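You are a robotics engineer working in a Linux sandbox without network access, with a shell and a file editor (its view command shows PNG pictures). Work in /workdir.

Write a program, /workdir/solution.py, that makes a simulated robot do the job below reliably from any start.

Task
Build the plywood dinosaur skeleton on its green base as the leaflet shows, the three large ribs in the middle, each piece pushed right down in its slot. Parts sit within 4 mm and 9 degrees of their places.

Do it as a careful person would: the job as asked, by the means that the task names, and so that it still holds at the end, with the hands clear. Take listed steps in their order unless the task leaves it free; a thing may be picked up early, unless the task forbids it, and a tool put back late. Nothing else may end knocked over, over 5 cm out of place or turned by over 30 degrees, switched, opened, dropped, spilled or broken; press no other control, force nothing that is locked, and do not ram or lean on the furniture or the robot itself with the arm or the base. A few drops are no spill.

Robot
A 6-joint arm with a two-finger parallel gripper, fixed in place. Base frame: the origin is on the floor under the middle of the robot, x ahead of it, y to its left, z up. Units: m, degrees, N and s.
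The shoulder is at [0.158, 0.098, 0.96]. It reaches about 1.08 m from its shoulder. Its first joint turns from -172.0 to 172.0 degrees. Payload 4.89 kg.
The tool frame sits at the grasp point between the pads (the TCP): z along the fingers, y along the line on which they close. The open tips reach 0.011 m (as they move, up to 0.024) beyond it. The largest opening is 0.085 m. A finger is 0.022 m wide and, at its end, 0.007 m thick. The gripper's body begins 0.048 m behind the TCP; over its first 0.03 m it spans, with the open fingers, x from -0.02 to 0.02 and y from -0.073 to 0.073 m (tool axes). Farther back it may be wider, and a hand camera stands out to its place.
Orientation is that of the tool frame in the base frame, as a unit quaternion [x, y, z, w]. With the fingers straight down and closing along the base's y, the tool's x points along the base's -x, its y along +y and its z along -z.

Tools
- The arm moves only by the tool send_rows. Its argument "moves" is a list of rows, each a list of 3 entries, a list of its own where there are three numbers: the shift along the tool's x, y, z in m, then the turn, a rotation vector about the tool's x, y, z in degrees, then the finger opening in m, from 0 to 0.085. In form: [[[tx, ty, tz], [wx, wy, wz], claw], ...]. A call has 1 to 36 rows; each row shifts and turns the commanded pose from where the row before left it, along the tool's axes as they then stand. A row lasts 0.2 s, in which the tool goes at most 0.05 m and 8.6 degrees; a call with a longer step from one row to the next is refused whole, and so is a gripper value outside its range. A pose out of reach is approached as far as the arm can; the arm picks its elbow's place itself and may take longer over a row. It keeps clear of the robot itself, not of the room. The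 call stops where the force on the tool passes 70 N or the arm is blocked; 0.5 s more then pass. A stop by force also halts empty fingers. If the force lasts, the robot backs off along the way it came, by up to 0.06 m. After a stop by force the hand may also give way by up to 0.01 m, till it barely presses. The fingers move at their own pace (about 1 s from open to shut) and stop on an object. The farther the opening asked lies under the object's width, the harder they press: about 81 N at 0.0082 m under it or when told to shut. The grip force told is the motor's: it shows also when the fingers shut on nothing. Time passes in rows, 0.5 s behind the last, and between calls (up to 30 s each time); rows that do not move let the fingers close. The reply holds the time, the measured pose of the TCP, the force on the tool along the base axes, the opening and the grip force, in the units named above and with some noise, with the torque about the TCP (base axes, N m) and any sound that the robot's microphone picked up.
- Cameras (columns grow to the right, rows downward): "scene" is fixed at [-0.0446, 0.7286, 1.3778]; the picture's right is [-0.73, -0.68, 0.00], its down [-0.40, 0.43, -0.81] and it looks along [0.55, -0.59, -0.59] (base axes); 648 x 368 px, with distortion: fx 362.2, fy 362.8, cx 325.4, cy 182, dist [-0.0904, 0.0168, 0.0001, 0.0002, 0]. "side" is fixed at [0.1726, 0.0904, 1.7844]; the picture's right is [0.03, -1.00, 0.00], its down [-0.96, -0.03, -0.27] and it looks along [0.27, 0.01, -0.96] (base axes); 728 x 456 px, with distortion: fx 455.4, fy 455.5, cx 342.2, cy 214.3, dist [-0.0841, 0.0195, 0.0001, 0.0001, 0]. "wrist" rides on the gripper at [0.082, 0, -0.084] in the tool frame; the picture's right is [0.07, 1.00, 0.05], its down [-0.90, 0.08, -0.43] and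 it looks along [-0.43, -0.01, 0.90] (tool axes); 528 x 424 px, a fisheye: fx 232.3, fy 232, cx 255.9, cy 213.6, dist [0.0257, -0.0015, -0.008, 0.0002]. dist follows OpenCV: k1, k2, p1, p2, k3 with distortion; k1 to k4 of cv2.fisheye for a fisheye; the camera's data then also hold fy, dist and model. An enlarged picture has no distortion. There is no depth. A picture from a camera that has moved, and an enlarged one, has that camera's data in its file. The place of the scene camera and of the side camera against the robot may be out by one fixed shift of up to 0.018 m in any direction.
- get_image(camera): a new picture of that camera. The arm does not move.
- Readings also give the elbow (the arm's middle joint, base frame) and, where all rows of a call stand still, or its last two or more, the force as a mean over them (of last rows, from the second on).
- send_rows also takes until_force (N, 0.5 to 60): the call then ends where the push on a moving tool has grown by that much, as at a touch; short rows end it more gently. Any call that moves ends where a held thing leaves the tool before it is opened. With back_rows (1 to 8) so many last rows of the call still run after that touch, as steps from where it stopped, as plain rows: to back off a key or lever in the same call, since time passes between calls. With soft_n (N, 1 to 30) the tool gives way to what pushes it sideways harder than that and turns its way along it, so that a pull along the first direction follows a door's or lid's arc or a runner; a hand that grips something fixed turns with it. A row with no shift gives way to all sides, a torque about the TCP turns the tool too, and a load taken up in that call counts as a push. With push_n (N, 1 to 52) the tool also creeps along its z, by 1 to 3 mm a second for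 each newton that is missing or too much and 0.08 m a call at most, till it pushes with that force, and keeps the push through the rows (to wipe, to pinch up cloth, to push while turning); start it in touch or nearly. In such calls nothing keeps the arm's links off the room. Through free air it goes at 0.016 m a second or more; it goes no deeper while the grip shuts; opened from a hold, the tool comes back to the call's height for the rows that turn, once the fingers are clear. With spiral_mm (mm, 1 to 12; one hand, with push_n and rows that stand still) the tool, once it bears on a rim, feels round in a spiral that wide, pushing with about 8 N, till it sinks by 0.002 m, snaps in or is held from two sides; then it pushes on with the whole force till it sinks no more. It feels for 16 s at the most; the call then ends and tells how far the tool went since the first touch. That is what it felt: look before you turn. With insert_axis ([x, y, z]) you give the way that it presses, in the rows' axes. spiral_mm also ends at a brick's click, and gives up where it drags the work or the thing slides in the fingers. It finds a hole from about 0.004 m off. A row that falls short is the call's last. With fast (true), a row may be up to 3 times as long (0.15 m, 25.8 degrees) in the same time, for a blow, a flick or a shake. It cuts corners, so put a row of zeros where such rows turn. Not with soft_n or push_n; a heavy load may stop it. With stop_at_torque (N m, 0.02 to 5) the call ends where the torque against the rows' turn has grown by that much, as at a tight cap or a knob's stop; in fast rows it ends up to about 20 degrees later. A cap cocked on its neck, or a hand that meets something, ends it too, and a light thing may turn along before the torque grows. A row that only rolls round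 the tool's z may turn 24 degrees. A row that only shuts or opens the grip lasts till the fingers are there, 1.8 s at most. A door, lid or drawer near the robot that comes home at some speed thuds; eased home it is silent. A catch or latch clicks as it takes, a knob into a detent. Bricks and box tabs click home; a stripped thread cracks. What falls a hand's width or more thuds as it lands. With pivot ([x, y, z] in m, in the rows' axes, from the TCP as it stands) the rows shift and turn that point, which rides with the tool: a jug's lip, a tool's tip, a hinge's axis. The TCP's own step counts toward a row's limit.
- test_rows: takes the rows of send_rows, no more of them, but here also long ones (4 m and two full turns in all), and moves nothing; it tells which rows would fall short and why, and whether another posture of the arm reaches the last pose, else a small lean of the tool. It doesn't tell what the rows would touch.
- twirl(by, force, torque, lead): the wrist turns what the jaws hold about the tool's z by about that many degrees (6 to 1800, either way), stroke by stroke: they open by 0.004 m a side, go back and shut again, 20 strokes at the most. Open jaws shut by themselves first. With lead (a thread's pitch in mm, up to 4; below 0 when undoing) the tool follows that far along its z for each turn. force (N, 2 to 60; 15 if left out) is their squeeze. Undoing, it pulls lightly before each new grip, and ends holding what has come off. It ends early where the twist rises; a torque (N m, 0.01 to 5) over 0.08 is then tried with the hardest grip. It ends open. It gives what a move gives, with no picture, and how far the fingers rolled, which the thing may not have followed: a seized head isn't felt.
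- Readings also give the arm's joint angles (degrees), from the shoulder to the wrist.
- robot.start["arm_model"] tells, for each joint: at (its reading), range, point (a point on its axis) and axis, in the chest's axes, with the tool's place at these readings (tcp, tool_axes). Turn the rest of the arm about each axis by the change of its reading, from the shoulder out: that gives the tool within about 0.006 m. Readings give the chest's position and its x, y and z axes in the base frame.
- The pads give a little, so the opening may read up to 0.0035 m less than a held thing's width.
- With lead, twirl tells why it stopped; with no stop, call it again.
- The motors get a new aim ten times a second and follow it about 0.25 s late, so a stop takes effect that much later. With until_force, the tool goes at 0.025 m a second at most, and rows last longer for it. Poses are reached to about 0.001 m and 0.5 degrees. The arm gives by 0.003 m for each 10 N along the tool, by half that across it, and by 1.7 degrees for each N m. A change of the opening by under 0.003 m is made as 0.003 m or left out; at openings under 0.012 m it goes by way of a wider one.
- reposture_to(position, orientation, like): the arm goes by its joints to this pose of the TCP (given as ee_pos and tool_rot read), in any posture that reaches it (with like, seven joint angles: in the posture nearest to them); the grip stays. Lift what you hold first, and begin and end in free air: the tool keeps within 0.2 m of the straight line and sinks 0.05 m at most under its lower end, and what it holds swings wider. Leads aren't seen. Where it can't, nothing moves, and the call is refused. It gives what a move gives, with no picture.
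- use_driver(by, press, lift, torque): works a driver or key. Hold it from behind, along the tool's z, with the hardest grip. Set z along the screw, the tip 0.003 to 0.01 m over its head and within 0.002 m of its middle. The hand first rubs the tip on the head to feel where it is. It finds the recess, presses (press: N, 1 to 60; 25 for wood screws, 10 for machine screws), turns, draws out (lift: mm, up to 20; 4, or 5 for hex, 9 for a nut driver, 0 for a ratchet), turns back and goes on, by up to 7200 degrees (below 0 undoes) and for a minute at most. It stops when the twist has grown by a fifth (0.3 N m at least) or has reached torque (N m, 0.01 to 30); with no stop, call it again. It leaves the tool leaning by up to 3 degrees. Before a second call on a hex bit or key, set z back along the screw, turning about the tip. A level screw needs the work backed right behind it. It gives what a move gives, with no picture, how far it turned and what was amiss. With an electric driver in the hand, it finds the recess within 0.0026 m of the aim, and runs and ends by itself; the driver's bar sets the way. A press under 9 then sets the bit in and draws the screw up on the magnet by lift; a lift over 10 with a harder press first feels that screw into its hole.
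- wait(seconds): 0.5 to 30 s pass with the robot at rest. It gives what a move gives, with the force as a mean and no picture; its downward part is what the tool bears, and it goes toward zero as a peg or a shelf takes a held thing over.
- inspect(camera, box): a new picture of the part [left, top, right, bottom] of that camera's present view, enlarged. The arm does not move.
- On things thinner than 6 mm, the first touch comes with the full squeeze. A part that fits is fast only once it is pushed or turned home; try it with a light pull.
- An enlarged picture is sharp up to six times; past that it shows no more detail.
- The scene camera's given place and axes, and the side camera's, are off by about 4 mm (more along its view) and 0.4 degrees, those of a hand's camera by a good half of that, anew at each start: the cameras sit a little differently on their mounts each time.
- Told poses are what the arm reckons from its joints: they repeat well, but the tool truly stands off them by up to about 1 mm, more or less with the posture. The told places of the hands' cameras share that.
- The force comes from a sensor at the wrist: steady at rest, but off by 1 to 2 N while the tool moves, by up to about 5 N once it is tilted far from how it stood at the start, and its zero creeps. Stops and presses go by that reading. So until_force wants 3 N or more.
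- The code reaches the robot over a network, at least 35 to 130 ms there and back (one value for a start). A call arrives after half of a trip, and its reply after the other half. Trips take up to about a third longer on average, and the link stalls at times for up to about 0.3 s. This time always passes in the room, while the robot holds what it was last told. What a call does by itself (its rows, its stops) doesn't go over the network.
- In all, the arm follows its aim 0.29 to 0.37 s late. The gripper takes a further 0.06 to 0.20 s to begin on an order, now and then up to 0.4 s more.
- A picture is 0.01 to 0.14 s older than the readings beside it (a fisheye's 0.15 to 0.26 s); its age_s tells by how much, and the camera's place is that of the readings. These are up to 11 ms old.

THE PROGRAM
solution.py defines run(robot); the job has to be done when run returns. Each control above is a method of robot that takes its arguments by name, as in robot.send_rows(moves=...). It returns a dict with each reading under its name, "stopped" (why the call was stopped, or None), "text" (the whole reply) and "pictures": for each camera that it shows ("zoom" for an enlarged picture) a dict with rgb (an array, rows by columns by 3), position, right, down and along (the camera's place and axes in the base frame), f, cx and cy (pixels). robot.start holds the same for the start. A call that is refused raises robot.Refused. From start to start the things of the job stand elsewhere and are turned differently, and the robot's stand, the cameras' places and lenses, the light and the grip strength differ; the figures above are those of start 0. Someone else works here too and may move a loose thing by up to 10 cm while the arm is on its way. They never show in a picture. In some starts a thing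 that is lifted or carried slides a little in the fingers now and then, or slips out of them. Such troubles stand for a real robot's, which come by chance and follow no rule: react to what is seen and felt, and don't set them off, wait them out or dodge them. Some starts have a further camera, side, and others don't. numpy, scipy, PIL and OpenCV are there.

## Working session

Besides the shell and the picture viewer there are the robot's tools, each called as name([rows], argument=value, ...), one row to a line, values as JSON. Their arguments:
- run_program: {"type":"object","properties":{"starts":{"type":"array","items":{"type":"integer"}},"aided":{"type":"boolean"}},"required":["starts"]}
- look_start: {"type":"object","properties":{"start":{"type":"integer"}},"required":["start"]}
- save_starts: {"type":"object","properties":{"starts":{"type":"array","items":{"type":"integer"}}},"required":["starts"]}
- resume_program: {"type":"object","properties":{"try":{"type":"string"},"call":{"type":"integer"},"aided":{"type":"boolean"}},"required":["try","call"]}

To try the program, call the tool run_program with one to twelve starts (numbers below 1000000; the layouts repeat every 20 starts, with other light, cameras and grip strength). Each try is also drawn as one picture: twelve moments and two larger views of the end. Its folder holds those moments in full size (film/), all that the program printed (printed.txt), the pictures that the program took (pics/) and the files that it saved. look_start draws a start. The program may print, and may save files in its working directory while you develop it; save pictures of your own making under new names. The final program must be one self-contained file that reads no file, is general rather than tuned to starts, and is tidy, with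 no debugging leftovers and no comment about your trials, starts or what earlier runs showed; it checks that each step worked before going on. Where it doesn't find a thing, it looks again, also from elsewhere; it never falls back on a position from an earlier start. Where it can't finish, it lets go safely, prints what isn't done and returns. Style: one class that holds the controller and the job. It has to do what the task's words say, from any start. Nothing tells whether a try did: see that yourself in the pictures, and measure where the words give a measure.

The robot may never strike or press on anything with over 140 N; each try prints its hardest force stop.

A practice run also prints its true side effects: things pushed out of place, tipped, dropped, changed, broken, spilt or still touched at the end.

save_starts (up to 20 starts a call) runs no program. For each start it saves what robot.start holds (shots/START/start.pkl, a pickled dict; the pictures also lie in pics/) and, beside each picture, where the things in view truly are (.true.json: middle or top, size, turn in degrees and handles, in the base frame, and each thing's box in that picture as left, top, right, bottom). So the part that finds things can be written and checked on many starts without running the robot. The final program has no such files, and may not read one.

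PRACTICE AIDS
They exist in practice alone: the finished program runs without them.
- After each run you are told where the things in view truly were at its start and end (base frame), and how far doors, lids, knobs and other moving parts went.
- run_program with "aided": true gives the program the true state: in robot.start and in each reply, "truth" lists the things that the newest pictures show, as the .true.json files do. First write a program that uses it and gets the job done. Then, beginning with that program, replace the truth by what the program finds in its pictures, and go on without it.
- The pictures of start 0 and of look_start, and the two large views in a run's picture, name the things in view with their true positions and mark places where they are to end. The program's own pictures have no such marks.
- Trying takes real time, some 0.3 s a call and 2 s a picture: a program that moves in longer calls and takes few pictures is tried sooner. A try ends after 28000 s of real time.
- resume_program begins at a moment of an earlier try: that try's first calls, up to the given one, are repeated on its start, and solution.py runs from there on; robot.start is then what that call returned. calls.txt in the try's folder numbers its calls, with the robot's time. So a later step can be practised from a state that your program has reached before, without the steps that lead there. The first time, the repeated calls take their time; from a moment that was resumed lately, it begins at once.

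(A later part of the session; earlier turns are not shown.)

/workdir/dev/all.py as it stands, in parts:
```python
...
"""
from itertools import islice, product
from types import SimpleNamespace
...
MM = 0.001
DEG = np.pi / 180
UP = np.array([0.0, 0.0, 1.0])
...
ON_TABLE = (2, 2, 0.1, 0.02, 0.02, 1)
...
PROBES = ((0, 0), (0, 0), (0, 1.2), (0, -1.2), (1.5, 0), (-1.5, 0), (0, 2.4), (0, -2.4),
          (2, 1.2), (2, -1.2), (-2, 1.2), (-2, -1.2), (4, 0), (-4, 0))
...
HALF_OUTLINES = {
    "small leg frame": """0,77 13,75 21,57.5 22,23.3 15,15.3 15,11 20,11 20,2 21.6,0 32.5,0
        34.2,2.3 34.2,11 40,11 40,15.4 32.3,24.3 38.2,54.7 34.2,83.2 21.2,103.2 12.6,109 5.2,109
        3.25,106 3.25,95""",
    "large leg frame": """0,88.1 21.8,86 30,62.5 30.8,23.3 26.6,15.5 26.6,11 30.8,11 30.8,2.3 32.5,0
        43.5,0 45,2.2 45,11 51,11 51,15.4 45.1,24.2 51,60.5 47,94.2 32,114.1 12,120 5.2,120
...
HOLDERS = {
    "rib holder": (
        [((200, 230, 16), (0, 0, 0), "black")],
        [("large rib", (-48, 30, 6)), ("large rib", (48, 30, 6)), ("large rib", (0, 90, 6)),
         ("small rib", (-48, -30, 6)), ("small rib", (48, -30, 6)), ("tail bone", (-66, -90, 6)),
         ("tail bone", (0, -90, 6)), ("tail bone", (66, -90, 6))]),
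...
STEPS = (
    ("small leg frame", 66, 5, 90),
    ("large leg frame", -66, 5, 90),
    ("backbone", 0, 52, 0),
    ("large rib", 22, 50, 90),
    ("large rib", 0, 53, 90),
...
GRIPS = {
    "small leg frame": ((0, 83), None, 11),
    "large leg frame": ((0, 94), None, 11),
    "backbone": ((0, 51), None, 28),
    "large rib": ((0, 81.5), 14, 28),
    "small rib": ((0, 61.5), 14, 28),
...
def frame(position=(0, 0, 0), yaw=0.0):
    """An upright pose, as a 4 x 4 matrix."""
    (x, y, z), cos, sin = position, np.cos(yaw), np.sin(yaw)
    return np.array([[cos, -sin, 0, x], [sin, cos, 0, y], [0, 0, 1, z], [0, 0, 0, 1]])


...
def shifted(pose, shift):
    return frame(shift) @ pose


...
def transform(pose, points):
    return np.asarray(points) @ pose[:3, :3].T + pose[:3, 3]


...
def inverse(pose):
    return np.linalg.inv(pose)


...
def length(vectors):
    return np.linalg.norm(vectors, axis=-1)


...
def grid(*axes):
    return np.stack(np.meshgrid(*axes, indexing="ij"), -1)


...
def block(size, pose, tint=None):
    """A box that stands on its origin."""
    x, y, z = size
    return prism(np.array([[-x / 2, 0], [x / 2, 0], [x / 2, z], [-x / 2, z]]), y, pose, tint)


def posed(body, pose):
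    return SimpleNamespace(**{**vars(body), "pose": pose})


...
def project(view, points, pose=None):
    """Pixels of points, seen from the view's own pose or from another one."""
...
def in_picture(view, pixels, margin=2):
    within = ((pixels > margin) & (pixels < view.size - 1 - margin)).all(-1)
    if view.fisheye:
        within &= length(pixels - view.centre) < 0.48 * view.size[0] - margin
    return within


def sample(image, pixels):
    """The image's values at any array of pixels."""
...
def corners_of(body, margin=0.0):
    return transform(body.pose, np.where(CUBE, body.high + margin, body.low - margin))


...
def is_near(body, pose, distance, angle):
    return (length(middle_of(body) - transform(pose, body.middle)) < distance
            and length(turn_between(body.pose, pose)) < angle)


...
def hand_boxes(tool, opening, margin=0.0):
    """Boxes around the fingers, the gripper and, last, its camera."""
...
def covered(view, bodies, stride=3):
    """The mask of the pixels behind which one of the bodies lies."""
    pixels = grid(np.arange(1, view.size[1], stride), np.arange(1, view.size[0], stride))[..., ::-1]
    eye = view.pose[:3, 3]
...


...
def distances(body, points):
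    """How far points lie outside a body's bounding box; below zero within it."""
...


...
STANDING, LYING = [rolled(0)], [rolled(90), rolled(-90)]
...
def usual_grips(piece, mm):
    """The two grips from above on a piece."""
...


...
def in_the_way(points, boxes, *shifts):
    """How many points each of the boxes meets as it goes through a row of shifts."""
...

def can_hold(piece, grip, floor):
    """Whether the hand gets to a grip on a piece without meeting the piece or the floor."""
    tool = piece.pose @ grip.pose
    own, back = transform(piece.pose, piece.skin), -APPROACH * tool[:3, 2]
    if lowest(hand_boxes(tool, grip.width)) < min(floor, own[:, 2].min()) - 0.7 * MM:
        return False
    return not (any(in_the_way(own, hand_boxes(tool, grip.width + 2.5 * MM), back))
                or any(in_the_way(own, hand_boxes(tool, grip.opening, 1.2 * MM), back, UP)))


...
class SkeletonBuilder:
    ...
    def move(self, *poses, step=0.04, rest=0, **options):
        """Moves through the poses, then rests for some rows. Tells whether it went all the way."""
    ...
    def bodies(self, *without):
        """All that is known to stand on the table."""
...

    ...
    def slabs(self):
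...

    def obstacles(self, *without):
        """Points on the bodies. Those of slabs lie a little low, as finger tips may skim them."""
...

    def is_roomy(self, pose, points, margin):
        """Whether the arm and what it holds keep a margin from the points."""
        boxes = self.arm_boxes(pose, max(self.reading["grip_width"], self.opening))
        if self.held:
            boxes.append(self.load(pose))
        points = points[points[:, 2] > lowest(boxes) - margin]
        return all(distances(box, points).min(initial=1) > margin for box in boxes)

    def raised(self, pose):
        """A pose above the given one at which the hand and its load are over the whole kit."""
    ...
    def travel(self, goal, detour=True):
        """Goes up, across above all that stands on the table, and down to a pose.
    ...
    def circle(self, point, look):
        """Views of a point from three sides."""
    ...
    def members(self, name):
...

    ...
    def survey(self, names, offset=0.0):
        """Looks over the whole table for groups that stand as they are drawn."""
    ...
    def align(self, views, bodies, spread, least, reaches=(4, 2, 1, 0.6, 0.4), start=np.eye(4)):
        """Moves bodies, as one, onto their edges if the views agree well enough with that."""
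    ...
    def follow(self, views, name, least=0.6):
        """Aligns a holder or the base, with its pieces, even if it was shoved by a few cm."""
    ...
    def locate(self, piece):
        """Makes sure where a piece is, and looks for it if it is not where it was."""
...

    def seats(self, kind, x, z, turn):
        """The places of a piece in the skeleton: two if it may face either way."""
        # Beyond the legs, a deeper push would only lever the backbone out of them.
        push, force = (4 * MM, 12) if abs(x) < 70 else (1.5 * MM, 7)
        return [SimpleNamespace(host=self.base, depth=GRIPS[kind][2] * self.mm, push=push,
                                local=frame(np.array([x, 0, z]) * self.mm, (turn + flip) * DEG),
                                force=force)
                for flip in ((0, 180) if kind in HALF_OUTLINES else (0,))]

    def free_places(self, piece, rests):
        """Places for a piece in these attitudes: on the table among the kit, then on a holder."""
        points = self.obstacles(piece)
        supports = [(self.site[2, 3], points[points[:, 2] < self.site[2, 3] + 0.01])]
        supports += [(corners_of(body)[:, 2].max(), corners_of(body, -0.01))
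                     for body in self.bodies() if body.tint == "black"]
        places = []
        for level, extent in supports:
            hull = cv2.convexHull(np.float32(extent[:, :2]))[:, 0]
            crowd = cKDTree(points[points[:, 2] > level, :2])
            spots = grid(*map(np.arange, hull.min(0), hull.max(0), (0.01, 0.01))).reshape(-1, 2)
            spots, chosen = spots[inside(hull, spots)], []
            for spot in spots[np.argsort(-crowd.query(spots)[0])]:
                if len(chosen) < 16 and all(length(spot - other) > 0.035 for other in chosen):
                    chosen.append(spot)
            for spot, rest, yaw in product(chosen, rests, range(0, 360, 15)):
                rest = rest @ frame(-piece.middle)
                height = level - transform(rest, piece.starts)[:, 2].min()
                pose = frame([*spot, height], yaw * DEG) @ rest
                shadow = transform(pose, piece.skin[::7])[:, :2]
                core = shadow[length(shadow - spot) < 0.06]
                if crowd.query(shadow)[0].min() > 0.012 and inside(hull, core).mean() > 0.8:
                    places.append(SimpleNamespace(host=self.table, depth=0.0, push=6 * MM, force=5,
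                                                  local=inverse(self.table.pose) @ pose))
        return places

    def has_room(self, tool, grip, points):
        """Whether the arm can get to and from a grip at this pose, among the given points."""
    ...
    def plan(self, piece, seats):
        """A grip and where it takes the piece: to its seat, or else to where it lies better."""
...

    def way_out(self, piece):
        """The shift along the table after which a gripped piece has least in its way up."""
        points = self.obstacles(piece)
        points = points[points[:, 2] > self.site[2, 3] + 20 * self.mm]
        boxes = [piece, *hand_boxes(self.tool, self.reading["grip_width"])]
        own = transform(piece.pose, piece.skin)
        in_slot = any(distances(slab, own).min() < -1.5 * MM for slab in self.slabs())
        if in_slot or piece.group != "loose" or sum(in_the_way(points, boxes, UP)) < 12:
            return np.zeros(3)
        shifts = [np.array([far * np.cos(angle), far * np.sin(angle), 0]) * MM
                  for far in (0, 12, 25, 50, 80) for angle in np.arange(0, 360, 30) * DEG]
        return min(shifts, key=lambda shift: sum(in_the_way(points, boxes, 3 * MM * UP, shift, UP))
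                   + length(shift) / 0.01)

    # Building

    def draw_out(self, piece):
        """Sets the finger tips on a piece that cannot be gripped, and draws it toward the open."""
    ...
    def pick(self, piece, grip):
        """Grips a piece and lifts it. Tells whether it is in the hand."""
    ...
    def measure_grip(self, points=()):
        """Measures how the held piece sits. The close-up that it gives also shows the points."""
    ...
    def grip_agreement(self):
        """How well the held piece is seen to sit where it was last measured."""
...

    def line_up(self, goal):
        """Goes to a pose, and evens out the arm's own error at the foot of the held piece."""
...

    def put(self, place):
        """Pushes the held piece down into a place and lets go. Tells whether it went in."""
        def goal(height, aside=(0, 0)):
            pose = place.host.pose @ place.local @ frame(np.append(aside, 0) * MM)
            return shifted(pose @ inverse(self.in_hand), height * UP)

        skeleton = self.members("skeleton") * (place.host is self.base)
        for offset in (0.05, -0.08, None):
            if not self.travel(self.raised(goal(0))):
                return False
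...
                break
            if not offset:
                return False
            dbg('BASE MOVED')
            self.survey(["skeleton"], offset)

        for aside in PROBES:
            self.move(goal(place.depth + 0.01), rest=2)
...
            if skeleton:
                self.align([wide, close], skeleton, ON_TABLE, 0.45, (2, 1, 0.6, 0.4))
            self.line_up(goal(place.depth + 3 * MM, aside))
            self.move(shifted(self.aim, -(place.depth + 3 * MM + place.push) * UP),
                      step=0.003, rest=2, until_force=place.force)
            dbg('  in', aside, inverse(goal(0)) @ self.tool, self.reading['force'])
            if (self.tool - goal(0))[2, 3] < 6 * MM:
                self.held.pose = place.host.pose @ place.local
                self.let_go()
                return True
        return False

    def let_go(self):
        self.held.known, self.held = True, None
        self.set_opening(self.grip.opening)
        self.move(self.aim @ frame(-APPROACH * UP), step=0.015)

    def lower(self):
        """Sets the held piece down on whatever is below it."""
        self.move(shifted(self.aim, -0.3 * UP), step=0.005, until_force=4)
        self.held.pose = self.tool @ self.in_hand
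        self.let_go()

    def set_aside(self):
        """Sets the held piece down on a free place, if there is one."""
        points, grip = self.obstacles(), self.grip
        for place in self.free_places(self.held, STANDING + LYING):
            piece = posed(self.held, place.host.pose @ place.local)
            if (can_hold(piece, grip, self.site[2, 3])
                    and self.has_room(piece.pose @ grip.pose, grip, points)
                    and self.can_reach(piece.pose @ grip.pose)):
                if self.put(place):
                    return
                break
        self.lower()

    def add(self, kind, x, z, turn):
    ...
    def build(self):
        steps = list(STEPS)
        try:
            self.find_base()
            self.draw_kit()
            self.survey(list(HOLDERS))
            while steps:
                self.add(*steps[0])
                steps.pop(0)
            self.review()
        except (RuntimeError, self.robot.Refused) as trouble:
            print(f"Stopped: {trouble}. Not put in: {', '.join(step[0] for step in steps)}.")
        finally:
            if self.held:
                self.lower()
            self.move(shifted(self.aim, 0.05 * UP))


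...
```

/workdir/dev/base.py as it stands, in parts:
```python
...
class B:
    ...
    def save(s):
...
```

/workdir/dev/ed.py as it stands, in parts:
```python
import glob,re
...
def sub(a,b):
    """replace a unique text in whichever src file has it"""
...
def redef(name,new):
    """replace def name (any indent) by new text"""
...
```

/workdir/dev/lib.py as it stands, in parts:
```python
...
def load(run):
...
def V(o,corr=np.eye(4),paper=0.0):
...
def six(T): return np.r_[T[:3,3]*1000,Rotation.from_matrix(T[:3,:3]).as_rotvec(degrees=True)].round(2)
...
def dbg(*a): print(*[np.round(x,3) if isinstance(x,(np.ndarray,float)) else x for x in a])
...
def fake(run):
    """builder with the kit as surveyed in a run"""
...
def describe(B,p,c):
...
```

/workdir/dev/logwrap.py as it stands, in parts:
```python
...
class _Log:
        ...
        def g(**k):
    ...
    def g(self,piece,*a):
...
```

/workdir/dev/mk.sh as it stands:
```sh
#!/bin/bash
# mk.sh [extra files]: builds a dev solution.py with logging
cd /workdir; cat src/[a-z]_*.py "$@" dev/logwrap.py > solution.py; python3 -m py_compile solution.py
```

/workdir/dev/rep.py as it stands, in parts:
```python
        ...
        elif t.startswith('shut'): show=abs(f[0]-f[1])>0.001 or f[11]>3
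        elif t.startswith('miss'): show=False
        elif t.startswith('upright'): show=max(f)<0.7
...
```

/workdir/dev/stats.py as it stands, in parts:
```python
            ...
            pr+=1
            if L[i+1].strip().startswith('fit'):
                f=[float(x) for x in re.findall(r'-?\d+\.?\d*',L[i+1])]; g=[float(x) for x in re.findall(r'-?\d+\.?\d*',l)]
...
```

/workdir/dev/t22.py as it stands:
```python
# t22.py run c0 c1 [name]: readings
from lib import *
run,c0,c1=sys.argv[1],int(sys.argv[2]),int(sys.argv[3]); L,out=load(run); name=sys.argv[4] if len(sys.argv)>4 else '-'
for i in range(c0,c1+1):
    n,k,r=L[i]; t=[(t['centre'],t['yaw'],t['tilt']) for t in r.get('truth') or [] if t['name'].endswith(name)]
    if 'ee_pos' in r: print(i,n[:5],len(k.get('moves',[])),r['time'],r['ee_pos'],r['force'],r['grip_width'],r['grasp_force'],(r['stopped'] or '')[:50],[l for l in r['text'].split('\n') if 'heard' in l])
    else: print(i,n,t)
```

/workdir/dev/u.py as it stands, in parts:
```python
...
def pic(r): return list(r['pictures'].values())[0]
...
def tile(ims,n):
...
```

View /workdir/dev/a.png

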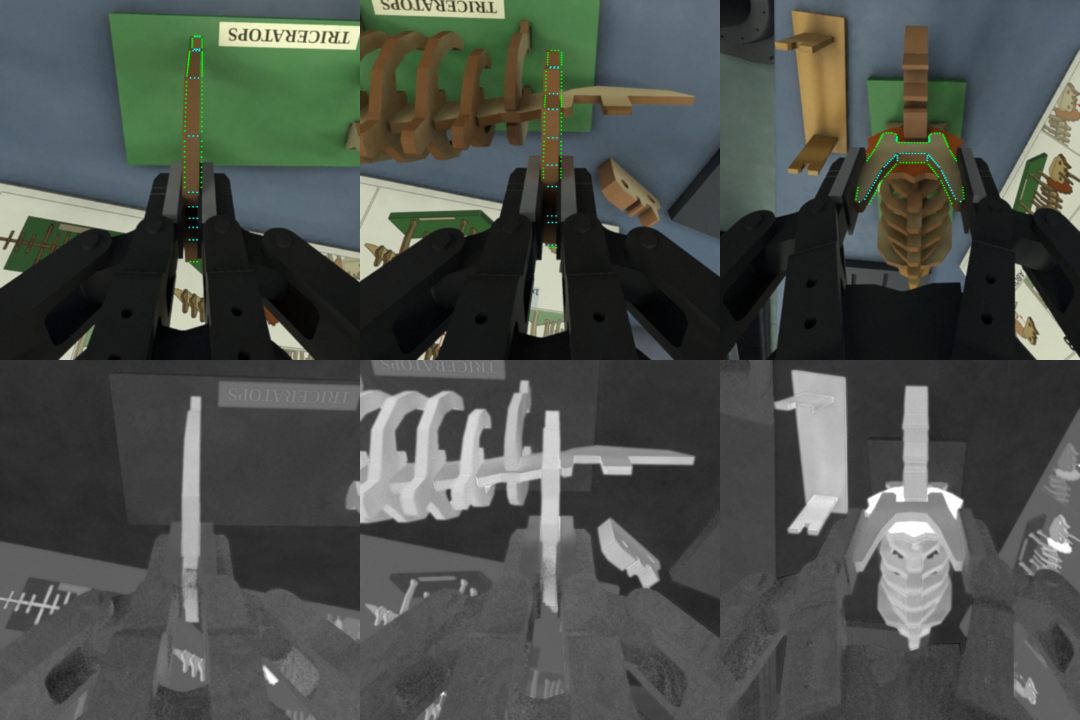

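```bash
cd /workdir/dev && python3 - <<'EOF'
from ed import *
redef('seats','''
    def seats(self, kind, x, z, turn):
        """The places of a piece in the skeleton: two if it may face either way."""
        # Beyond the legs the backbone gives way, and a deep push would lever it out of them.
        push, force, leeway = (4, 12, 6) if abs(x) < 70 else (1.5, 6, 3)
        return [SimpleNamespace(host=self.base, depth=GRIPS[kind][2] * self.mm,
                                local=frame(np.array([x, 0, z]) * self.mm, (turn + flip) * DEG),
                                push=push * MM, force=force, leeway=leeway * MM)
                for flip in ((0, 180) if kind in HALF_OUTLINES else (0,))]
''')
sub('''                    places.append(SimpleNamespace(host=self.table, depth=0.0, push=6 * MM, force=5,
                                                  local=inverse(self.table.pose) @ pose))''','''                    places.append(SimpleNamespace(host=self.table, depth=0.0,
                                                  local=inverse(self.table.pose) @ pose,
                                                  push=6 * MM, force=5, leeway=6 * MM))''')
redef('way_out','''
    def way_out(self, piece):
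        """The shift along the table after which a gripped piece has least in its way up."""
        points = self.obstacles(piece)
        points = widened(points[points[:, 2] > self.site[2, 3] + 20 * self.mm], 3 * MM)
        boxes = [piece, *hand_boxes(self.tool, self.reading["grip_width"])]
        own = transform(piece.pose, piece.skin)
        in_slot = any(distances(slab, own).min() < -1.5 * MM for slab in self.slabs())
        if in_slot or not any(in_the_way(points, [piece], UP)):
            return np.zeros(3)
        shifts = [np.array([far * np.cos(angle), far * np.sin(angle), 0]) * MM
                  for far in (0, 12, 25, 50, 80) for angle in np.arange(0, 360, 30) * DEG]
        return min(shifts, key=lambda shift: sum(in_the_way(points, boxes, 3 * MM * UP, shift, UP))
                   + length(shift) / (4 * MM))
''')
sub('''def can_hold(''','''def widened(points, margin):
    """The points, and copies of them that lie so far to four sides."""
    sides = np.array([[0, 0, 0], [1, 0, 0], [-1, 0, 0], [0, 1, 0], [0, -1, 0]])
    return (points[:, None] + sides * margin).reshape(-1, 3)


def can_hold(''')
redef('put','''
    def put(self, place):
        """Pushes the held piece down into a place and lets go. Tells whether it went in."""
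        def goal(height, aside=(0, 0)):
            pose = place.host.pose @ place.local @ frame(np.append(aside, 0) * MM)
            return shifted(pose @ inverse(self.in_hand), height * UP)

        skeleton = self.members("skeleton") * (place.host is self.base)
        for offset in (0.05, -0.08, None):
            if not self.travel(self.raised(goal(0))):
                return False
            wide = self.measure_grip([corners_of(body, 0.01) for body in skeleton])
            if not skeleton or self.follow([wide], "skeleton", 0.5):
                break
            if not offset:
                raise RuntimeError("the skeleton no longer looks as it was built")
            dbg('BASE MOVED')
            self.survey(["skeleton"], offset)
            for body in skeleton:
                body.known = True

        for aside in PROBES:
            self.move(goal(place.depth + 0.01), rest=2)
            close = self.measure_grip()
            if skeleton:
                self.align([wide, close], skeleton, ON_TABLE, 0.45, (2, 1, 0.6, 0.4))
            self.line_up(goal(place.depth + 3 * MM, aside))
            unmoved = self.grip_agreement()
            self.move(shifted(self.aim, -(place.depth + 3 * MM + place.push) * UP),
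                      step=0.003, rest=2, until_force=place.force)
            dbg('  in', aside, inverse(goal(0)) @ self.tool, self.reading['force'])
            dbg('   pushed', unmoved, self.grip_agreement())
            if (self.tool - goal(0))[2, 3] < place.leeway and self.grip_agreement() > unmoved / 2:
                self.held.pose = place.host.pose @ place.local
                self.let_go()
                return True
        return False
''')
redef('add','''
    def bring(self, piece, places):
        """Brings a piece to one of the places, and tries again until it is seen there."""
        for _ in range(10):
            self.locate(piece)
            for place in places:
                if is_near(piece, place.host.pose @ place.local, 3 * MM, 6 * DEG):
                    return place
            way = self.plan(piece, places)
            try:
                if not way:
                    self.draw_out(piece)
                elif self.pick(piece, way.grip) and not self.put(way.place):
                    self.set_aside()
            except InterruptedError:
                print(f"The {piece.kind} slipped out of the fingers.")
        raise RuntimeError(f"the {piece.kind} could not be put in its place")

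    def spare(self, kind):
        return next(body for body in self.kit if body.kind == kind and body.group != "skeleton")

    def clear_site(self):
        """Moves the skull aside if the skeleton would grow over it, or too close to grip it."""
        def free_grips(pose, margin):
            if any(in_the_way(widened(points, margin), [posed(skull, pose)], UP)):
                return 0
            return sum(self.has_room(pose @ grip.pose, grip, widened(points, margin))
                       for grip in usual_grips(skull, self.mm))

        skull = self.spare("skull")
        points = np.vstack([transform(self.base.pose @ self.seats(*step)[0].local,
                                      self.spare(step[0]).skin) for step in STEPS[:-2]]
                           + [self.obstacles(*self.kit)])
        if not skull.known:
            self.locate(skull)
        if not free_grips(skull.pose, 3 * MM):
            places = list(islice((place for place in self.free_places(skull, STANDING)
                                  if free_grips(place.host.pose @ place.local, 0.012) == 2), 12))
            dbg('CLEAR', len(places))
            if places:
                self.bring(skull, places)

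    def add(self, kind, x, z, turn):
        """One step of the leaflet."""
        dbg('STEP', kind, self.reading['time'], len(self.robot.log))
        piece = self.spare(kind)
        seat = self.bring(piece, self.seats(kind, x, z, turn))
        piece.pose, piece.drawn = self.base.pose @ seat.local, self.base.drawn @ seat.local
        piece.group = "skeleton"
''')
sub('''            self.survey(list(HOLDERS))
''','''            self.survey(list(HOLDERS))
            self.clear_site()
''')
sub('''            if self.held:
                self.lower()
''','''            if self.held:
                with suppress(InterruptedError):
                    self.set_aside()
''')
sub('from itertools','from contextlib import suppress\nfrom itertools')
redef('lower','')
sub('''        self.lower()
''','''        self.move(shifted(self.aim, -0.3 * UP), step=0.005, until_force=4)
        self.held.pose = self.load().pose
        self.let_go()
''')
sub('"""Sets the held piece down on a free place, if there is one."""','"""Sets the held piece down on a free place, or else on whatever is below it."""')
sub('step=0.015)\n\n\n','step=0.015)\n\n')
EOF
sed -i "s/elif t.startswith('miss'): show=False/elif t.startswith('miss'): show=False\n        elif t.startswith('held'): show=f[0]<0.6\n        elif t.startswith('pushed'): show=f[1]<0.75*f[0]/" rep.py
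sed -i "s/if L\[i+1\].strip().startswith('fit'):/i+=L[i+1].strip().startswith('pushed')\n            if L[i+1].strip().startswith('fit'):/" stats.py
cat > t27.py <<'EOF'
from lib import *
for run in sorted(glob.glob('../runs/02[12]*')+glob.glob('../runs/01[568]*')):
    run=run.split('/')[-1]; B=fake(run); t=time.time(); print(run,end=' ')
    def bring(p,places):
        w=B.plan(p,places); print(describe(B,p,w),six(inverse(B.base.pose)@p.pose),'->',six(inverse(B.base.pose)@w.pose),end=' ')
    B.bring=bring; B.clear_site(); print(f'{time.time()-t:.1f}s')
EOF
python3 t27.py
```

```text
015_start5 0.0s
016_start0 0.0s
016_start12 0.0s
016_start13 CLEAR 12
up w19 at[-19  24] l0/0 f0.0 c0 [170.64  80.59   0.     0.     0.   101.5 ] -> [-236.74 -215.94    0.      0.      0.     50.8 ] 0.9s
018_start1 0.0s
018_start2 0.0s
021_start24 CLEAR 12
  plan up w19 at[-5 34] l0/0 f0.4 c1
up w19 at[-5 34] l0/0 f0.4 c1 [  23.53 -101.74   -0.      0.      0.     -1.9 ] -> [ 308.1  -211.34    0.      0.      0.     59.1 ] 2.9s
021_start27 0.0s
021_start28 0.0s
021_start29 0.0s
021_start30 0.0s
021_start31 0.0s
022_start34 0.0s
022_start35 CLEAR 12
  plan up w20 at[14 21] l0/0 f0.7 c1
up w20 at[14 21] l0/0 f0.7 c1 [235.59 -56.46   0.     0.     0.   143.9 ] -> [337.62 -90.94   0.     0.     0.   143.1 ] 8.0s
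022_start36 0.0s
022_start37 CLEAR 12
up w20 at[-19  24] l0/0 f0.0 c0 [186.36 -20.56   0.     0.     0.   -48.5 ] -> [-195.62 -239.2     0.      0.      0.    -83.1 ] 1.4s
022_start38 0.0s
022_start39 CLEAR 12
up w18 at[-18  22] l0/0 f0.0 c0 [101.77  91.68   0.     0.     0.     2.8 ] -> [ 304.71 -137.24    0.      0.      0.    119.9 ] 1.0s
```

```bash
cd /workdir/dev; cat > t28.py <<'EOF'
from lib import *
ims=[]
for run in sys.argv[1:]:
    B=fake(run); L,out=load(run); views=[V(o,B.correction,B.paper) for o in out if o.kind=='get_image' and o.camera=='wrist' and 14<o.call<38]
    P=transform(B.site,grid(np.arange(0.6,-0.4,-0.003),np.arange(0.9,-0.9,-0.003),[0])[:,:,0]); acc=0; W=1e-9
    for v in views:
        px=project(v,P); w=in_picture(v,px,8)*(sample(covered(v,v.screens).astype(np.float32),px)<0.01)/length(P-v.pose[:3,3])**12
        acc=acc+sample(v.rgb,px)*w[...,None]; W=W+w[...,None]
    im=np.uint8(acc/W).copy()
    def q(p): l=transform(inverse(B.site),p); return np.int32(np.c_[(0.9-l[:,1])/0.003,(0.6-l[:,0])/0.003])
    pts=B.obstacles(); cv2.polylines(im,[cv2.convexHull(q(pts[pts[:,2]<B.site[2,3]+0.01]))],True,(255,255,0))
    sk=B.spare('skull')
    for c in q(np.array([(p.host.pose@p.local)[:3,3] for p in B.free_places(sk,STANDING)])): cv2.circle(im,tuple(int(x) for x in c),2,(255,0,255),-1)
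    ims.append(im)
save('a.png',tile(ims,2))
EOF
python3 t28.py 021_start24 021_start28 022_start35 022_start37 022_start38 022_start39
```

```text
(no output)
```

View /workdir/dev/a.png

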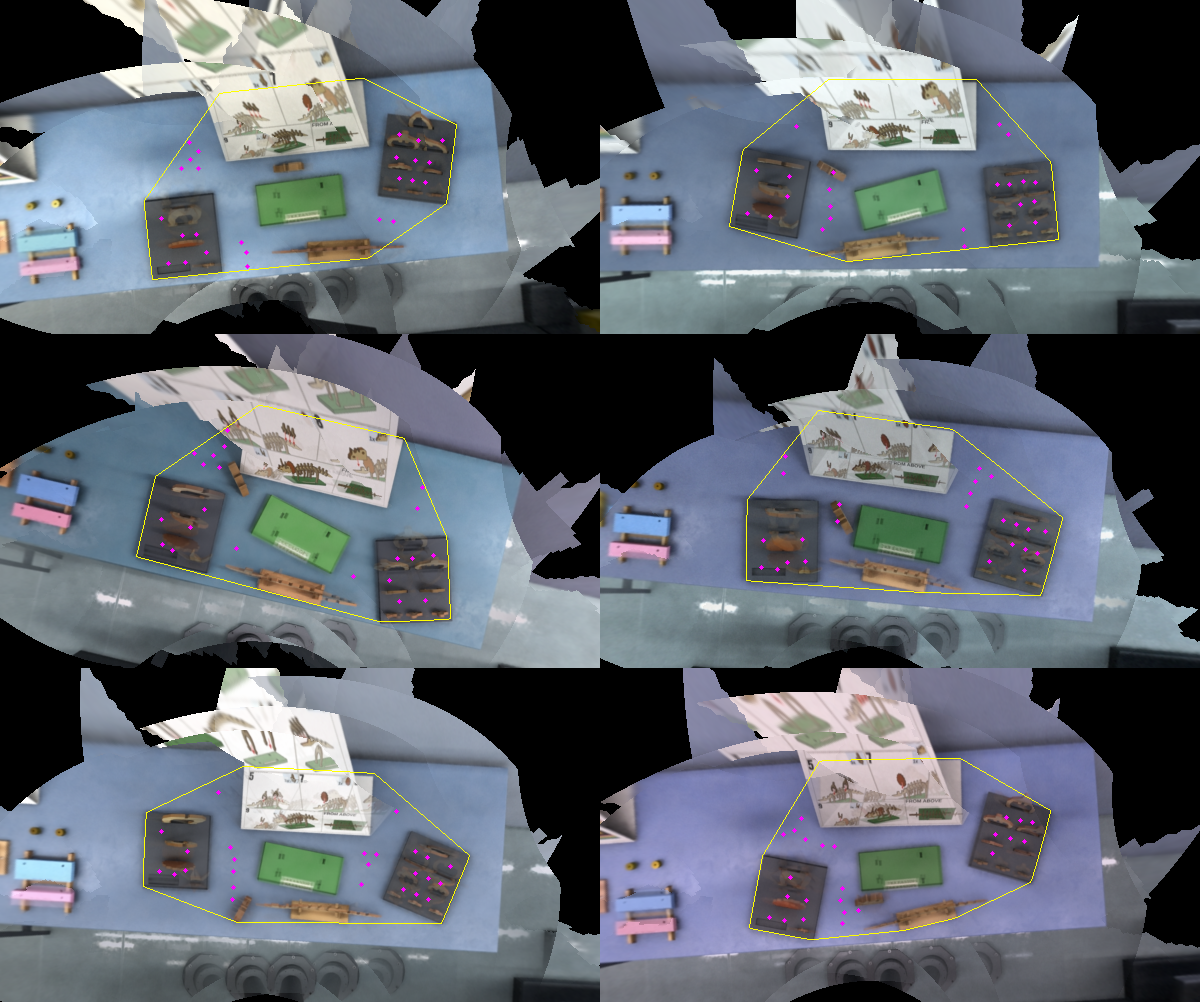

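```bash
cd /workdir/dev && python3 - <<'EOF'
from ed import *
redef('slabs','''
    def slabs(self):
        """The table, the wall behind the leaflet, and the boxes among the bodies."""
        wall = block((1, 4, 2), self.leaflet.pose @ frame([self.leaflet.high[0] + 0.52, 0, 0]))
        return [self.table, wall] + [body for body in self.bodies() if len(body.outline) == 4]
''')
EOF
cat > t29.py <<'EOF'
from lib import *
ims=[]
for run in sys.argv[1:]:
    B=fake(run); L,out=load(run); views=[V(o,B.correction,B.paper) for o in out if o.kind=='get_image' and o.camera=='wrist' and o.call<38]
    w=B.leaflet.thickness; g=grid(np.linspace(1.1,-0.02,330),np.linspace(0.53,-0.53,440))
    P=transform(B.leaflet.pose,np.dstack([g[...,0]*0.31*w,g[...,1]*w,g[...,0]*0.64*w]))
    def score(v):
        px=project(v,P); ok=in_picture(v,px)&(sample(covered(v,v.screens).astype(np.float32),px)<0.01)
        return ok.mean()**8*cv2.contourArea(cv2.convexHull(np.float32(px[::10,::10].reshape(-1,2))))
    v=max(views,key=score); o=[o for o in out if o.kind=='get_image' and o.camera=='wrist' and np.allclose(o.tool,v.tool)][0]
    im=np.uint8(sample(np.float32(o.pic['rgb']),project(v,P))).copy(); cv2.putText(im,run[9:],(3,14),0,0.5,(255,0,0),2); ims.append(im)
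save('a.png',tile(ims,4))
EOF
python3 t29.py $(cd ../runs; ls -d 02[12]* 016* 018_start1)
```

```text
(no output)
```

View /workdir/dev/a.png

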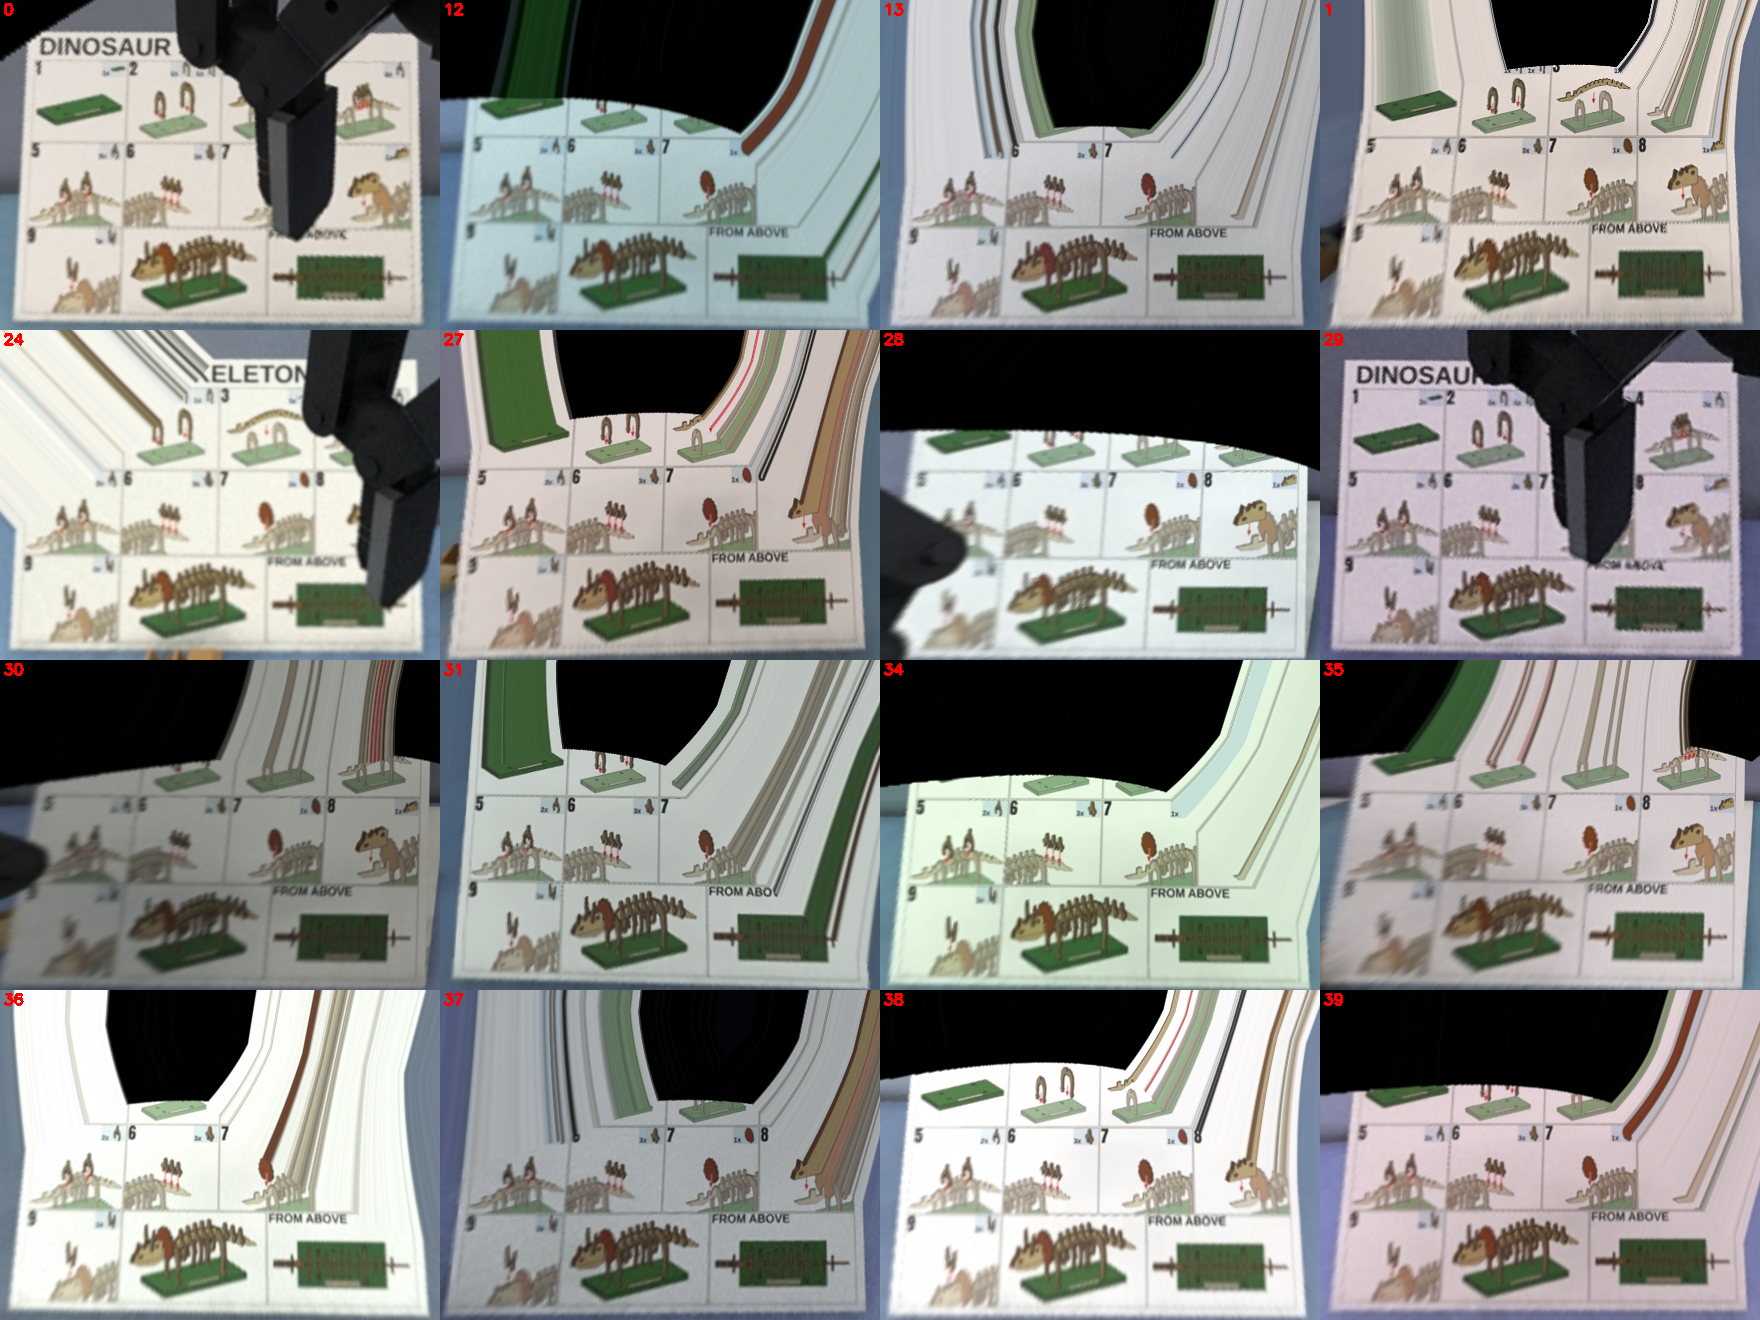

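```bash
cd /workdir; grep -h "^leaflet" runs/02[12]*/dbg.txt runs/01[568]*/dbg.txt | awk '{printf "%s ", $2}'; echo; grep -h "upright" runs/02[12]*/dbg.txt | grep -v base | sed 's/upright//' | awk '{printf "%s;", $0}' | tr -s ' '; dev/mk.sh
```

```text
0.436 0.42 0.444 0.396 0.436 0.408 0.448 0.448 0.44 0.412 0.392 0.4 0.392 0.424 0.408 0.412 0.412 0.412 0.404 0.404 0.408 0.404 0.404 0.404 0.412 0.424 0.42 0.456 0.452 
 rib holder [0.831, 0.41]; leg holder [0.909, 0.504]; backbone holder [0.806, 0.617]; skull [0.774, 0.587, 0.608, 0.564, 0.308, 0.263, 0.306, 0.296]; rib holder [0.893, 0.347]; leg holder [0.936, 0.484]; backbone holder [0.745, 0.545, 0.545, 0.753, 0.134, 0.154, 0.167, 0.164]; skull [0.748, 0.549, 0.554, 0.476, 0.453, 0.494, 0.385, 0.33]; rib holder [0.881, 0.364]; leg holder [0.898, 0.446]; backbone holder [0.853, 0.619]; skull [0.802, 0.59]; rib holder [0.921, 0.433]; leg holder [0.937, 0.48]; backbone holder [0.811, 0.629]; skull [0.769, 0.502, 0.531, 0.461, 0.5, 0.515, 0.485, 0.5]; rib holder [0.9, 0.38]; leg holder [0.907, 0.439]; backbone holder [0.773, 0.567, 0.57, 0.776, 0.208, 0.196, 0.184, 0.176]; skull [0.774, 0.518, 0.547, 0.506, 0.503, 0.497, 0.485, 0.516]; rib holder [0.919, 0.386]; leg holder [0.886, 0.508]; backbone holder [0.842, 0.583]; skull [0.799, 0.561, 0.591, 0.8, 0.507, 0.471, 0.489, 0.466]; rib holder [0.919, 0.357]; leg holder [0.917, 0.484]; backbone holder [0.81, 0.566]; skull [0.776, 0.618, 0.588, 0.589, 0.309, 0.277, 0.28, 0.286]; rib holder [0.893, 0.409]; leg holder [0.895, 0.476]; backbone holder [0.751, 0.533, 0.536, 0.751, 0.161, 0.161, 0.137, 0.143]; skull [0.796, 0.553, 0.564, 0.475, 0.402, 0.427, 0.423, 0.426]; rib holder [0.894, 0.369]; leg holder [0.898, 0.436]; backbone holder [0.817, 0.587]; skull [0.804, 0.557];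 rib holder [0.905, 0.336]; leg holder [0.874, 0.439]; backbone holder [0.847, 0.566]; skull [0.805, 0.604]; rib holder [0.902, 0.386]; leg holder [0.884, 0.486]; backbone holder [0.832, 0.603]; skull [0.795, 0.61, 0.584, 0.563, 0.619, 0.599, 0.601, 0.62]; rib holder [0.878, 0.416]; leg holder [0.914, 0.527]; backbone holder [0.809, 0.632]; skull [0.766, 0.514, 0.552, 0.476, 0.343, 0.323, 0.343, 0.331];
```

run_program(starts=[31,34,35,37], aided=true)

```text
start 31: the program ran to its end; ended at 550 s after 314 calls; force stops 0; side effects: none; picture: runs/023_start31/film.png
truly, at the start (base frame, m): small leg frame middle [0.482, 0.555, 0.79], turned 117.0 degrees; large leg frame middle [0.532, 0.579, 0.795], turned 117.0 degrees; large rib middle [0.68, -0.091, 0.784], turned 90.0 degrees; large rib middle [0.679, -0.18, 0.784], turned 90.0 degrees; large rib middle [0.735, -0.136, 0.784], turned 90.0 degrees; small rib middle [0.624, -0.091, 0.775], turned 90.0 degrees; small rib middle [0.624, -0.18, 0.775], turned 90.0 degrees; tail bone middle [0.568, -0.074, 0.76], turned 90.0 degrees; tail bone middle [0.568, -0.135, 0.76], turned 90.0 degrees; tail bone middle [0.568, -0.196, 0.76], turned 90.0 degrees; neck frill middle [0.432, 0.53, 0.776], turned 117.0 degrees; horn piece middle [0.408, 0.453, 0.766], turned 117.0 degrees; dinosaur skull middle [0.285, 0.416, 0.756], turned -37.0 degrees; dinosaur backbone middle [0.393, 0.113, 0.781], turned -68.0 degrees; rib holder middle [0.652, -0.136, 0.741], turned -90.0 degrees; leaflet middle [0.735, 0.232, 0.862], turned -66.0 degrees
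truly, at the end (base frame, m): small leg frame middle [0.502, 0.249, 0.789], turned 9.0 degrees; large leg frame middle [0.52, 0.128, 0.794], turned 9.0 degrees; large rib middle [0.508, 0.209, 0.825], turned -171.0 degrees; large rib middle [0.511, 0.189, 0.828], turned 9.0 degrees; large rib middle [0.514, 0.168, 0.829], turned 9.0 degrees; small rib middle [0.505, 0.229, 0.83], turned -171.0 degrees; small rib middle [0.517, 0.148, 0.837], turned 8.0 degrees; tail bone middle [0.524, 0.102, 0.835], turned 8.0 degrees; tail bone middle [0.528, 0.08, 0.825], turned 9.0 degrees; tail bone middle [0.531, 0.058, 0.814], turned 9.0 degrees; neck frill middle [0.499, 0.273, 0.843], turned 9.0 degrees; horn piece middle [0.492, 0.318, 0.861], turned -171.0 degrees; dinosaur skull middle [0.491, 0.326, 0.833], turned -81.0 degrees; dinosaur backbone middle [0.511, 0.188, 0.818], turned -81.0 degrees; skeleton base middle [0.511, 0.188, 0.741], turned -81.0 degrees; leaflet middle [0.735, 0.232, 0.862], turned -66.0 degrees

start 34: the program ran to its end; ended at 547 s after 312 calls; force stops 0; side effects: none; picture: runs/023_start34/film.png
truly, at the start (base frame, m): small leg frame middle [0.181, 0.675, 0.796], turned 136.0 degrees; large leg frame middle [0.224, 0.718, 0.801], turned 136.0 degrees; large rib middle [0.65, 0.266, 0.789], turned 133.0 degrees; large rib middle [0.716, 0.195, 0.789], turned 133.0 degrees; large rib middle [0.727, 0.271, 0.789], turned 133.0 degrees; small rib middle [0.605, 0.225, 0.779], turned 133.0 degrees; small rib middle [0.671, 0.154, 0.779], turned 133.0 degrees; tail bone middle [0.549, 0.197, 0.763], turned 133.0 degrees; tail bone middle [0.594, 0.148, 0.763], turned 133.0 degrees; tail bone middle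 [0.639, 0.099, 0.763], turned 133.0 degrees; neck frill middle [0.139, 0.631, 0.781], turned 136.0 degrees; horn piece middle [0.141, 0.544, 0.769], turned 136.0 degrees; dinosaur skull middle [0.079, 0.519, 0.758], turned 129.0 degrees; dinosaur backbone middle [0.337, 0.327, 0.786], turned -45.0 degrees; rib holder middle [0.661, 0.21, 0.743], turned -47.0 degrees
truly, at the end (base frame, m): small leg frame middle [0.381, 0.487, 0.794], turned 39.0 degrees; large leg frame middle [0.465, 0.383, 0.8], turned 39.0 degrees; large rib middle [0.409, 0.452, 0.834], turned 39.0 degrees; large rib middle [0.423, 0.435, 0.837], turned 39.0 degrees; large rib middle [0.437, 0.418, 0.838], turned 39.0 degrees; small rib middle [0.396, 0.47, 0.839], turned -141.0 degrees; small rib middle [0.451, 0.401, 0.847], turned 39.0 degrees; tail bone middle [0.483, 0.362, 0.844], turned 39.0 degrees; tail bone middle [0.498, 0.343, 0.833], turned 39.0 degrees; tail bone middle [0.513, 0.324, 0.821], turned 39.0 degrees; neck frill middle [0.365, 0.507, 0.853], turned 39.0 degrees; horn piece middle [0.334, 0.546, 0.873], turned -141.0 degrees; dinosaur skull middle [0.328, 0.553, 0.843], turned -51.0 degrees; dinosaur backbone middle [0.424, 0.434, 0.826], turned -51.0 degrees; skeleton base middle [0.423, 0.435, 0.743], turned -51.0 degrees; leaflet middle [0.566, 0.631, 0.875], turned -41.0 degrees

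start 35: the program ran to its end; ended at 198 s after 148 calls; force stops 0; side effects: none; picture: runs/023_start35/film.png
truly, at the start (base frame, m): small leg frame middle [0.058, 0.798, 0.814], turned 141.0 degrees; large leg frame middle [0.098, 0.848, 0.82], turned 141.0 degrees; large rib middle [0.557, 0.373, 0.808], turned 157.0 degrees; large rib middle [0.652, 0.332, 0.808], turned 157.0 degrees; large rib middle [0.63, 0.412, 0.808], turned 157.0 degrees; small rib middle [0.532, 0.314, 0.797], turned 157.0 degrees; small rib middle [0.626, 0.273, 0.797], turned 157.0 degrees; tail bone middle [0.489, 0.263, 0.779], turned 157.0 degrees; tail bone middle [0.554, 0.235, 0.779], turned 157.0 degrees; tail bone middle [0.619, 0.207, 0.779], turned 157.0 degrees; neck frill middle [0.017, 0.748, 0.799], turned 141.0 degrees; horn piece middle [0.028, 0.656, 0.786], turned 141.0 degrees; dinosaur skull middle [0.25, 0.815, 0.775], turned 91.0 degrees; dinosaur backbone middle [0.252, 0.463, 0.804], turned -41.0 degrees; rib holder middle [0.592, 0.323, 0.758], turned -23.0 degrees; backbone holder middle [0.252, 0.463, 0.794], turned -41.0 degrees
truly, at the end (base frame, m): small leg frame middle [-0.128, 1.043, 0.753], turned 43.0 degrees; large leg frame middle [0.098, 0.847, 0.82], turned 141.0 degrees; large rib middle [0.557, 0.373, 0.808], turned 157.0 degrees; large rib middle [0.652, 0.332, 0.808], turned 157.0 degrees; large rib middle [0.63, 0.412, 0.808], turned 157.0 degrees; small rib middle [0.532, 0.314, 0.797], turned 157.0 degrees; small rib middle [0.626, 0.273, 0.797], turned 157.0 degrees; tail bone middle [0.489, 0.263, 0.779], turned 157.0 degrees; tail bone middle [0.554, 0.235, 0.779], turned 157.0 degrees;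 tail bone middle [0.619, 0.207, 0.779], turned 157.0 degrees; neck frill middle [0.017, 0.748, 0.799], turned 141.0 degrees; horn piece middle [0.028, 0.656, 0.786], turned 141.0 degrees; dinosaur skull middle [0.217, 0.918, 0.775], turned 90.0 degrees; dinosaur backbone middle [0.252, 0.463, 0.804], turned -41.0 degrees; rib holder middle [0.592, 0.323, 0.758], turned -23.0 degrees; leaflet middle [0.504, 0.775, 0.893], turned -39.0 degrees
The small leg frame slipped out of the fingers.
Stopped: the small leg frame was not found. Not put in: small leg frame, large leg frame, backbone, large rib, large rib, large rib, small rib, small rib, tail bone, tail bone, tail bone, neck frill, skull, horn piece.

start 37: the program ran to its end; ended at 592 s after 337 calls; force stops 0; side effects: none; picture: runs/023_start37/film.png
truly, at the start (base frame, m): small leg frame middle [0.474, 0.519, 0.807], turned 109.0 degrees; large leg frame middle [0.535, 0.54, 0.813], turned 109.0 degrees; large rib middle [0.688, -0.11, 0.801], turned 94.0 degrees; large rib middle [0.695, -0.212, 0.801], turned 94.0 degrees; large rib middle [0.756, -0.156, 0.801], turned 94.0 degrees; small rib middle [0.625, -0.114, 0.79], turned 94.0 degrees; small rib middle [0.632, -0.216, 0.79], turned 94.0 degrees; tail bone middle [0.56, -0.1, 0.773], turned 94.0 degrees; tail bone middle [0.565, -0.17, 0.773], turned 94.0 degrees; tail bone middle [0.57, -0.239, 0.773], turned 94.0 degrees; neck frill middle [0.414, 0.499, 0.792], turned 109.0 degrees; horn piece middle [0.374, 0.416, 0.78], turned 109.0 degrees; dinosaur skull middle [0.574, 0.37, 0.768], turned -131.0 degrees; dinosaur backbone middle [0.454, 0.155, 0.797], turned -81.0 degrees; backbone holder middle [0.454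, 0.156, 0.787], turned -81.0 degrees; leg holder middle [0.444, 0.509, 0.752], turned -71.0 degrees
truly, at the end (base frame, m): small leg frame middle [0.57, 0.252, 0.806], turned 8.0 degrees; large leg frame middle [0.59, 0.113, 0.812], turned 8.0 degrees; large rib middle [0.577, 0.206, 0.848], turned 8.0 degrees; large rib middle [0.58, 0.183, 0.851], turned 9.0 degrees; large rib middle [0.584, 0.16, 0.852], turned 9.0 degrees; small rib middle [0.573, 0.229, 0.853], turned -172.0 degrees; small rib middle [0.587, 0.137, 0.862], turned 8.0 degrees; tail bone middle [0.595, 0.084, 0.859], turned 8.0 degrees; tail bone middle [0.599, 0.059, 0.847], turned 8.0 degrees; tail bone middle [0.602, 0.033, 0.835], turned 8.0 degrees; neck frill middle [0.565, 0.28, 0.868], turned 9.0 degrees; horn piece middle [0.558, 0.331, 0.889], turned -172.0 degrees; dinosaur skull middle [0.557, 0.34, 0.857], turned -82.0 degrees; dinosaur backbone middle [0.58, 0.182, 0.84], turned -82.0 degrees; skeleton base middle [0.58, 0.183, 0.752], turned -82.0 degrees; leaflet middle [0.79, 0.314, 0.873], turned -78.0 degrees
```

```bash
cd /workdir; python3 dev/rep.py 023 | cut -c1-150 | grep -v "fit \(backbone h\|skull\)" | head -50; cd dev; python3 t22.py 023_start35 56 70 'small leg frame' | grep -v test_r | cut -c1-170
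```

```text
== 023_start31 steps 14 
   2: slid <0.1 0.2 5.0 | -0.0 -0.0 0.0>
   4: slid <0.2 -0.0 4.4 | 0.3 0.0 0.1>
   7: pushed 0.8515 0.6341
== 023_start34 steps 14 
== 023_start35 steps 1 The small leg frame slipped out of the fingers.
Stopped: the small leg frame was not found. Not put in: small leg frame, large leg frame, backbone, large rib, large rib, large rib, small rib, small 
    CLEAR 12
    plan up w20 at[14 21] l0/0 f0.7 c1
   1: SHORT stopped in row 8: the held thing left the tool; the commanded pose is now the measured one ['heard: thud'] <304.3 649.1 1015.9 | 57.0 -170
   1: SLIPPED small leg frame 124 <123.0 759.4 1015.5 | 150.7 -97.9 -0.5>
== 023_start37 steps 14 
    CLEAR 12
   9: fit rib holder 4 0.5038 <-5.7 0.3 -0.0 | 0.0 0.0 -0.0>
   13: pushed 0.7656 0.5455
```

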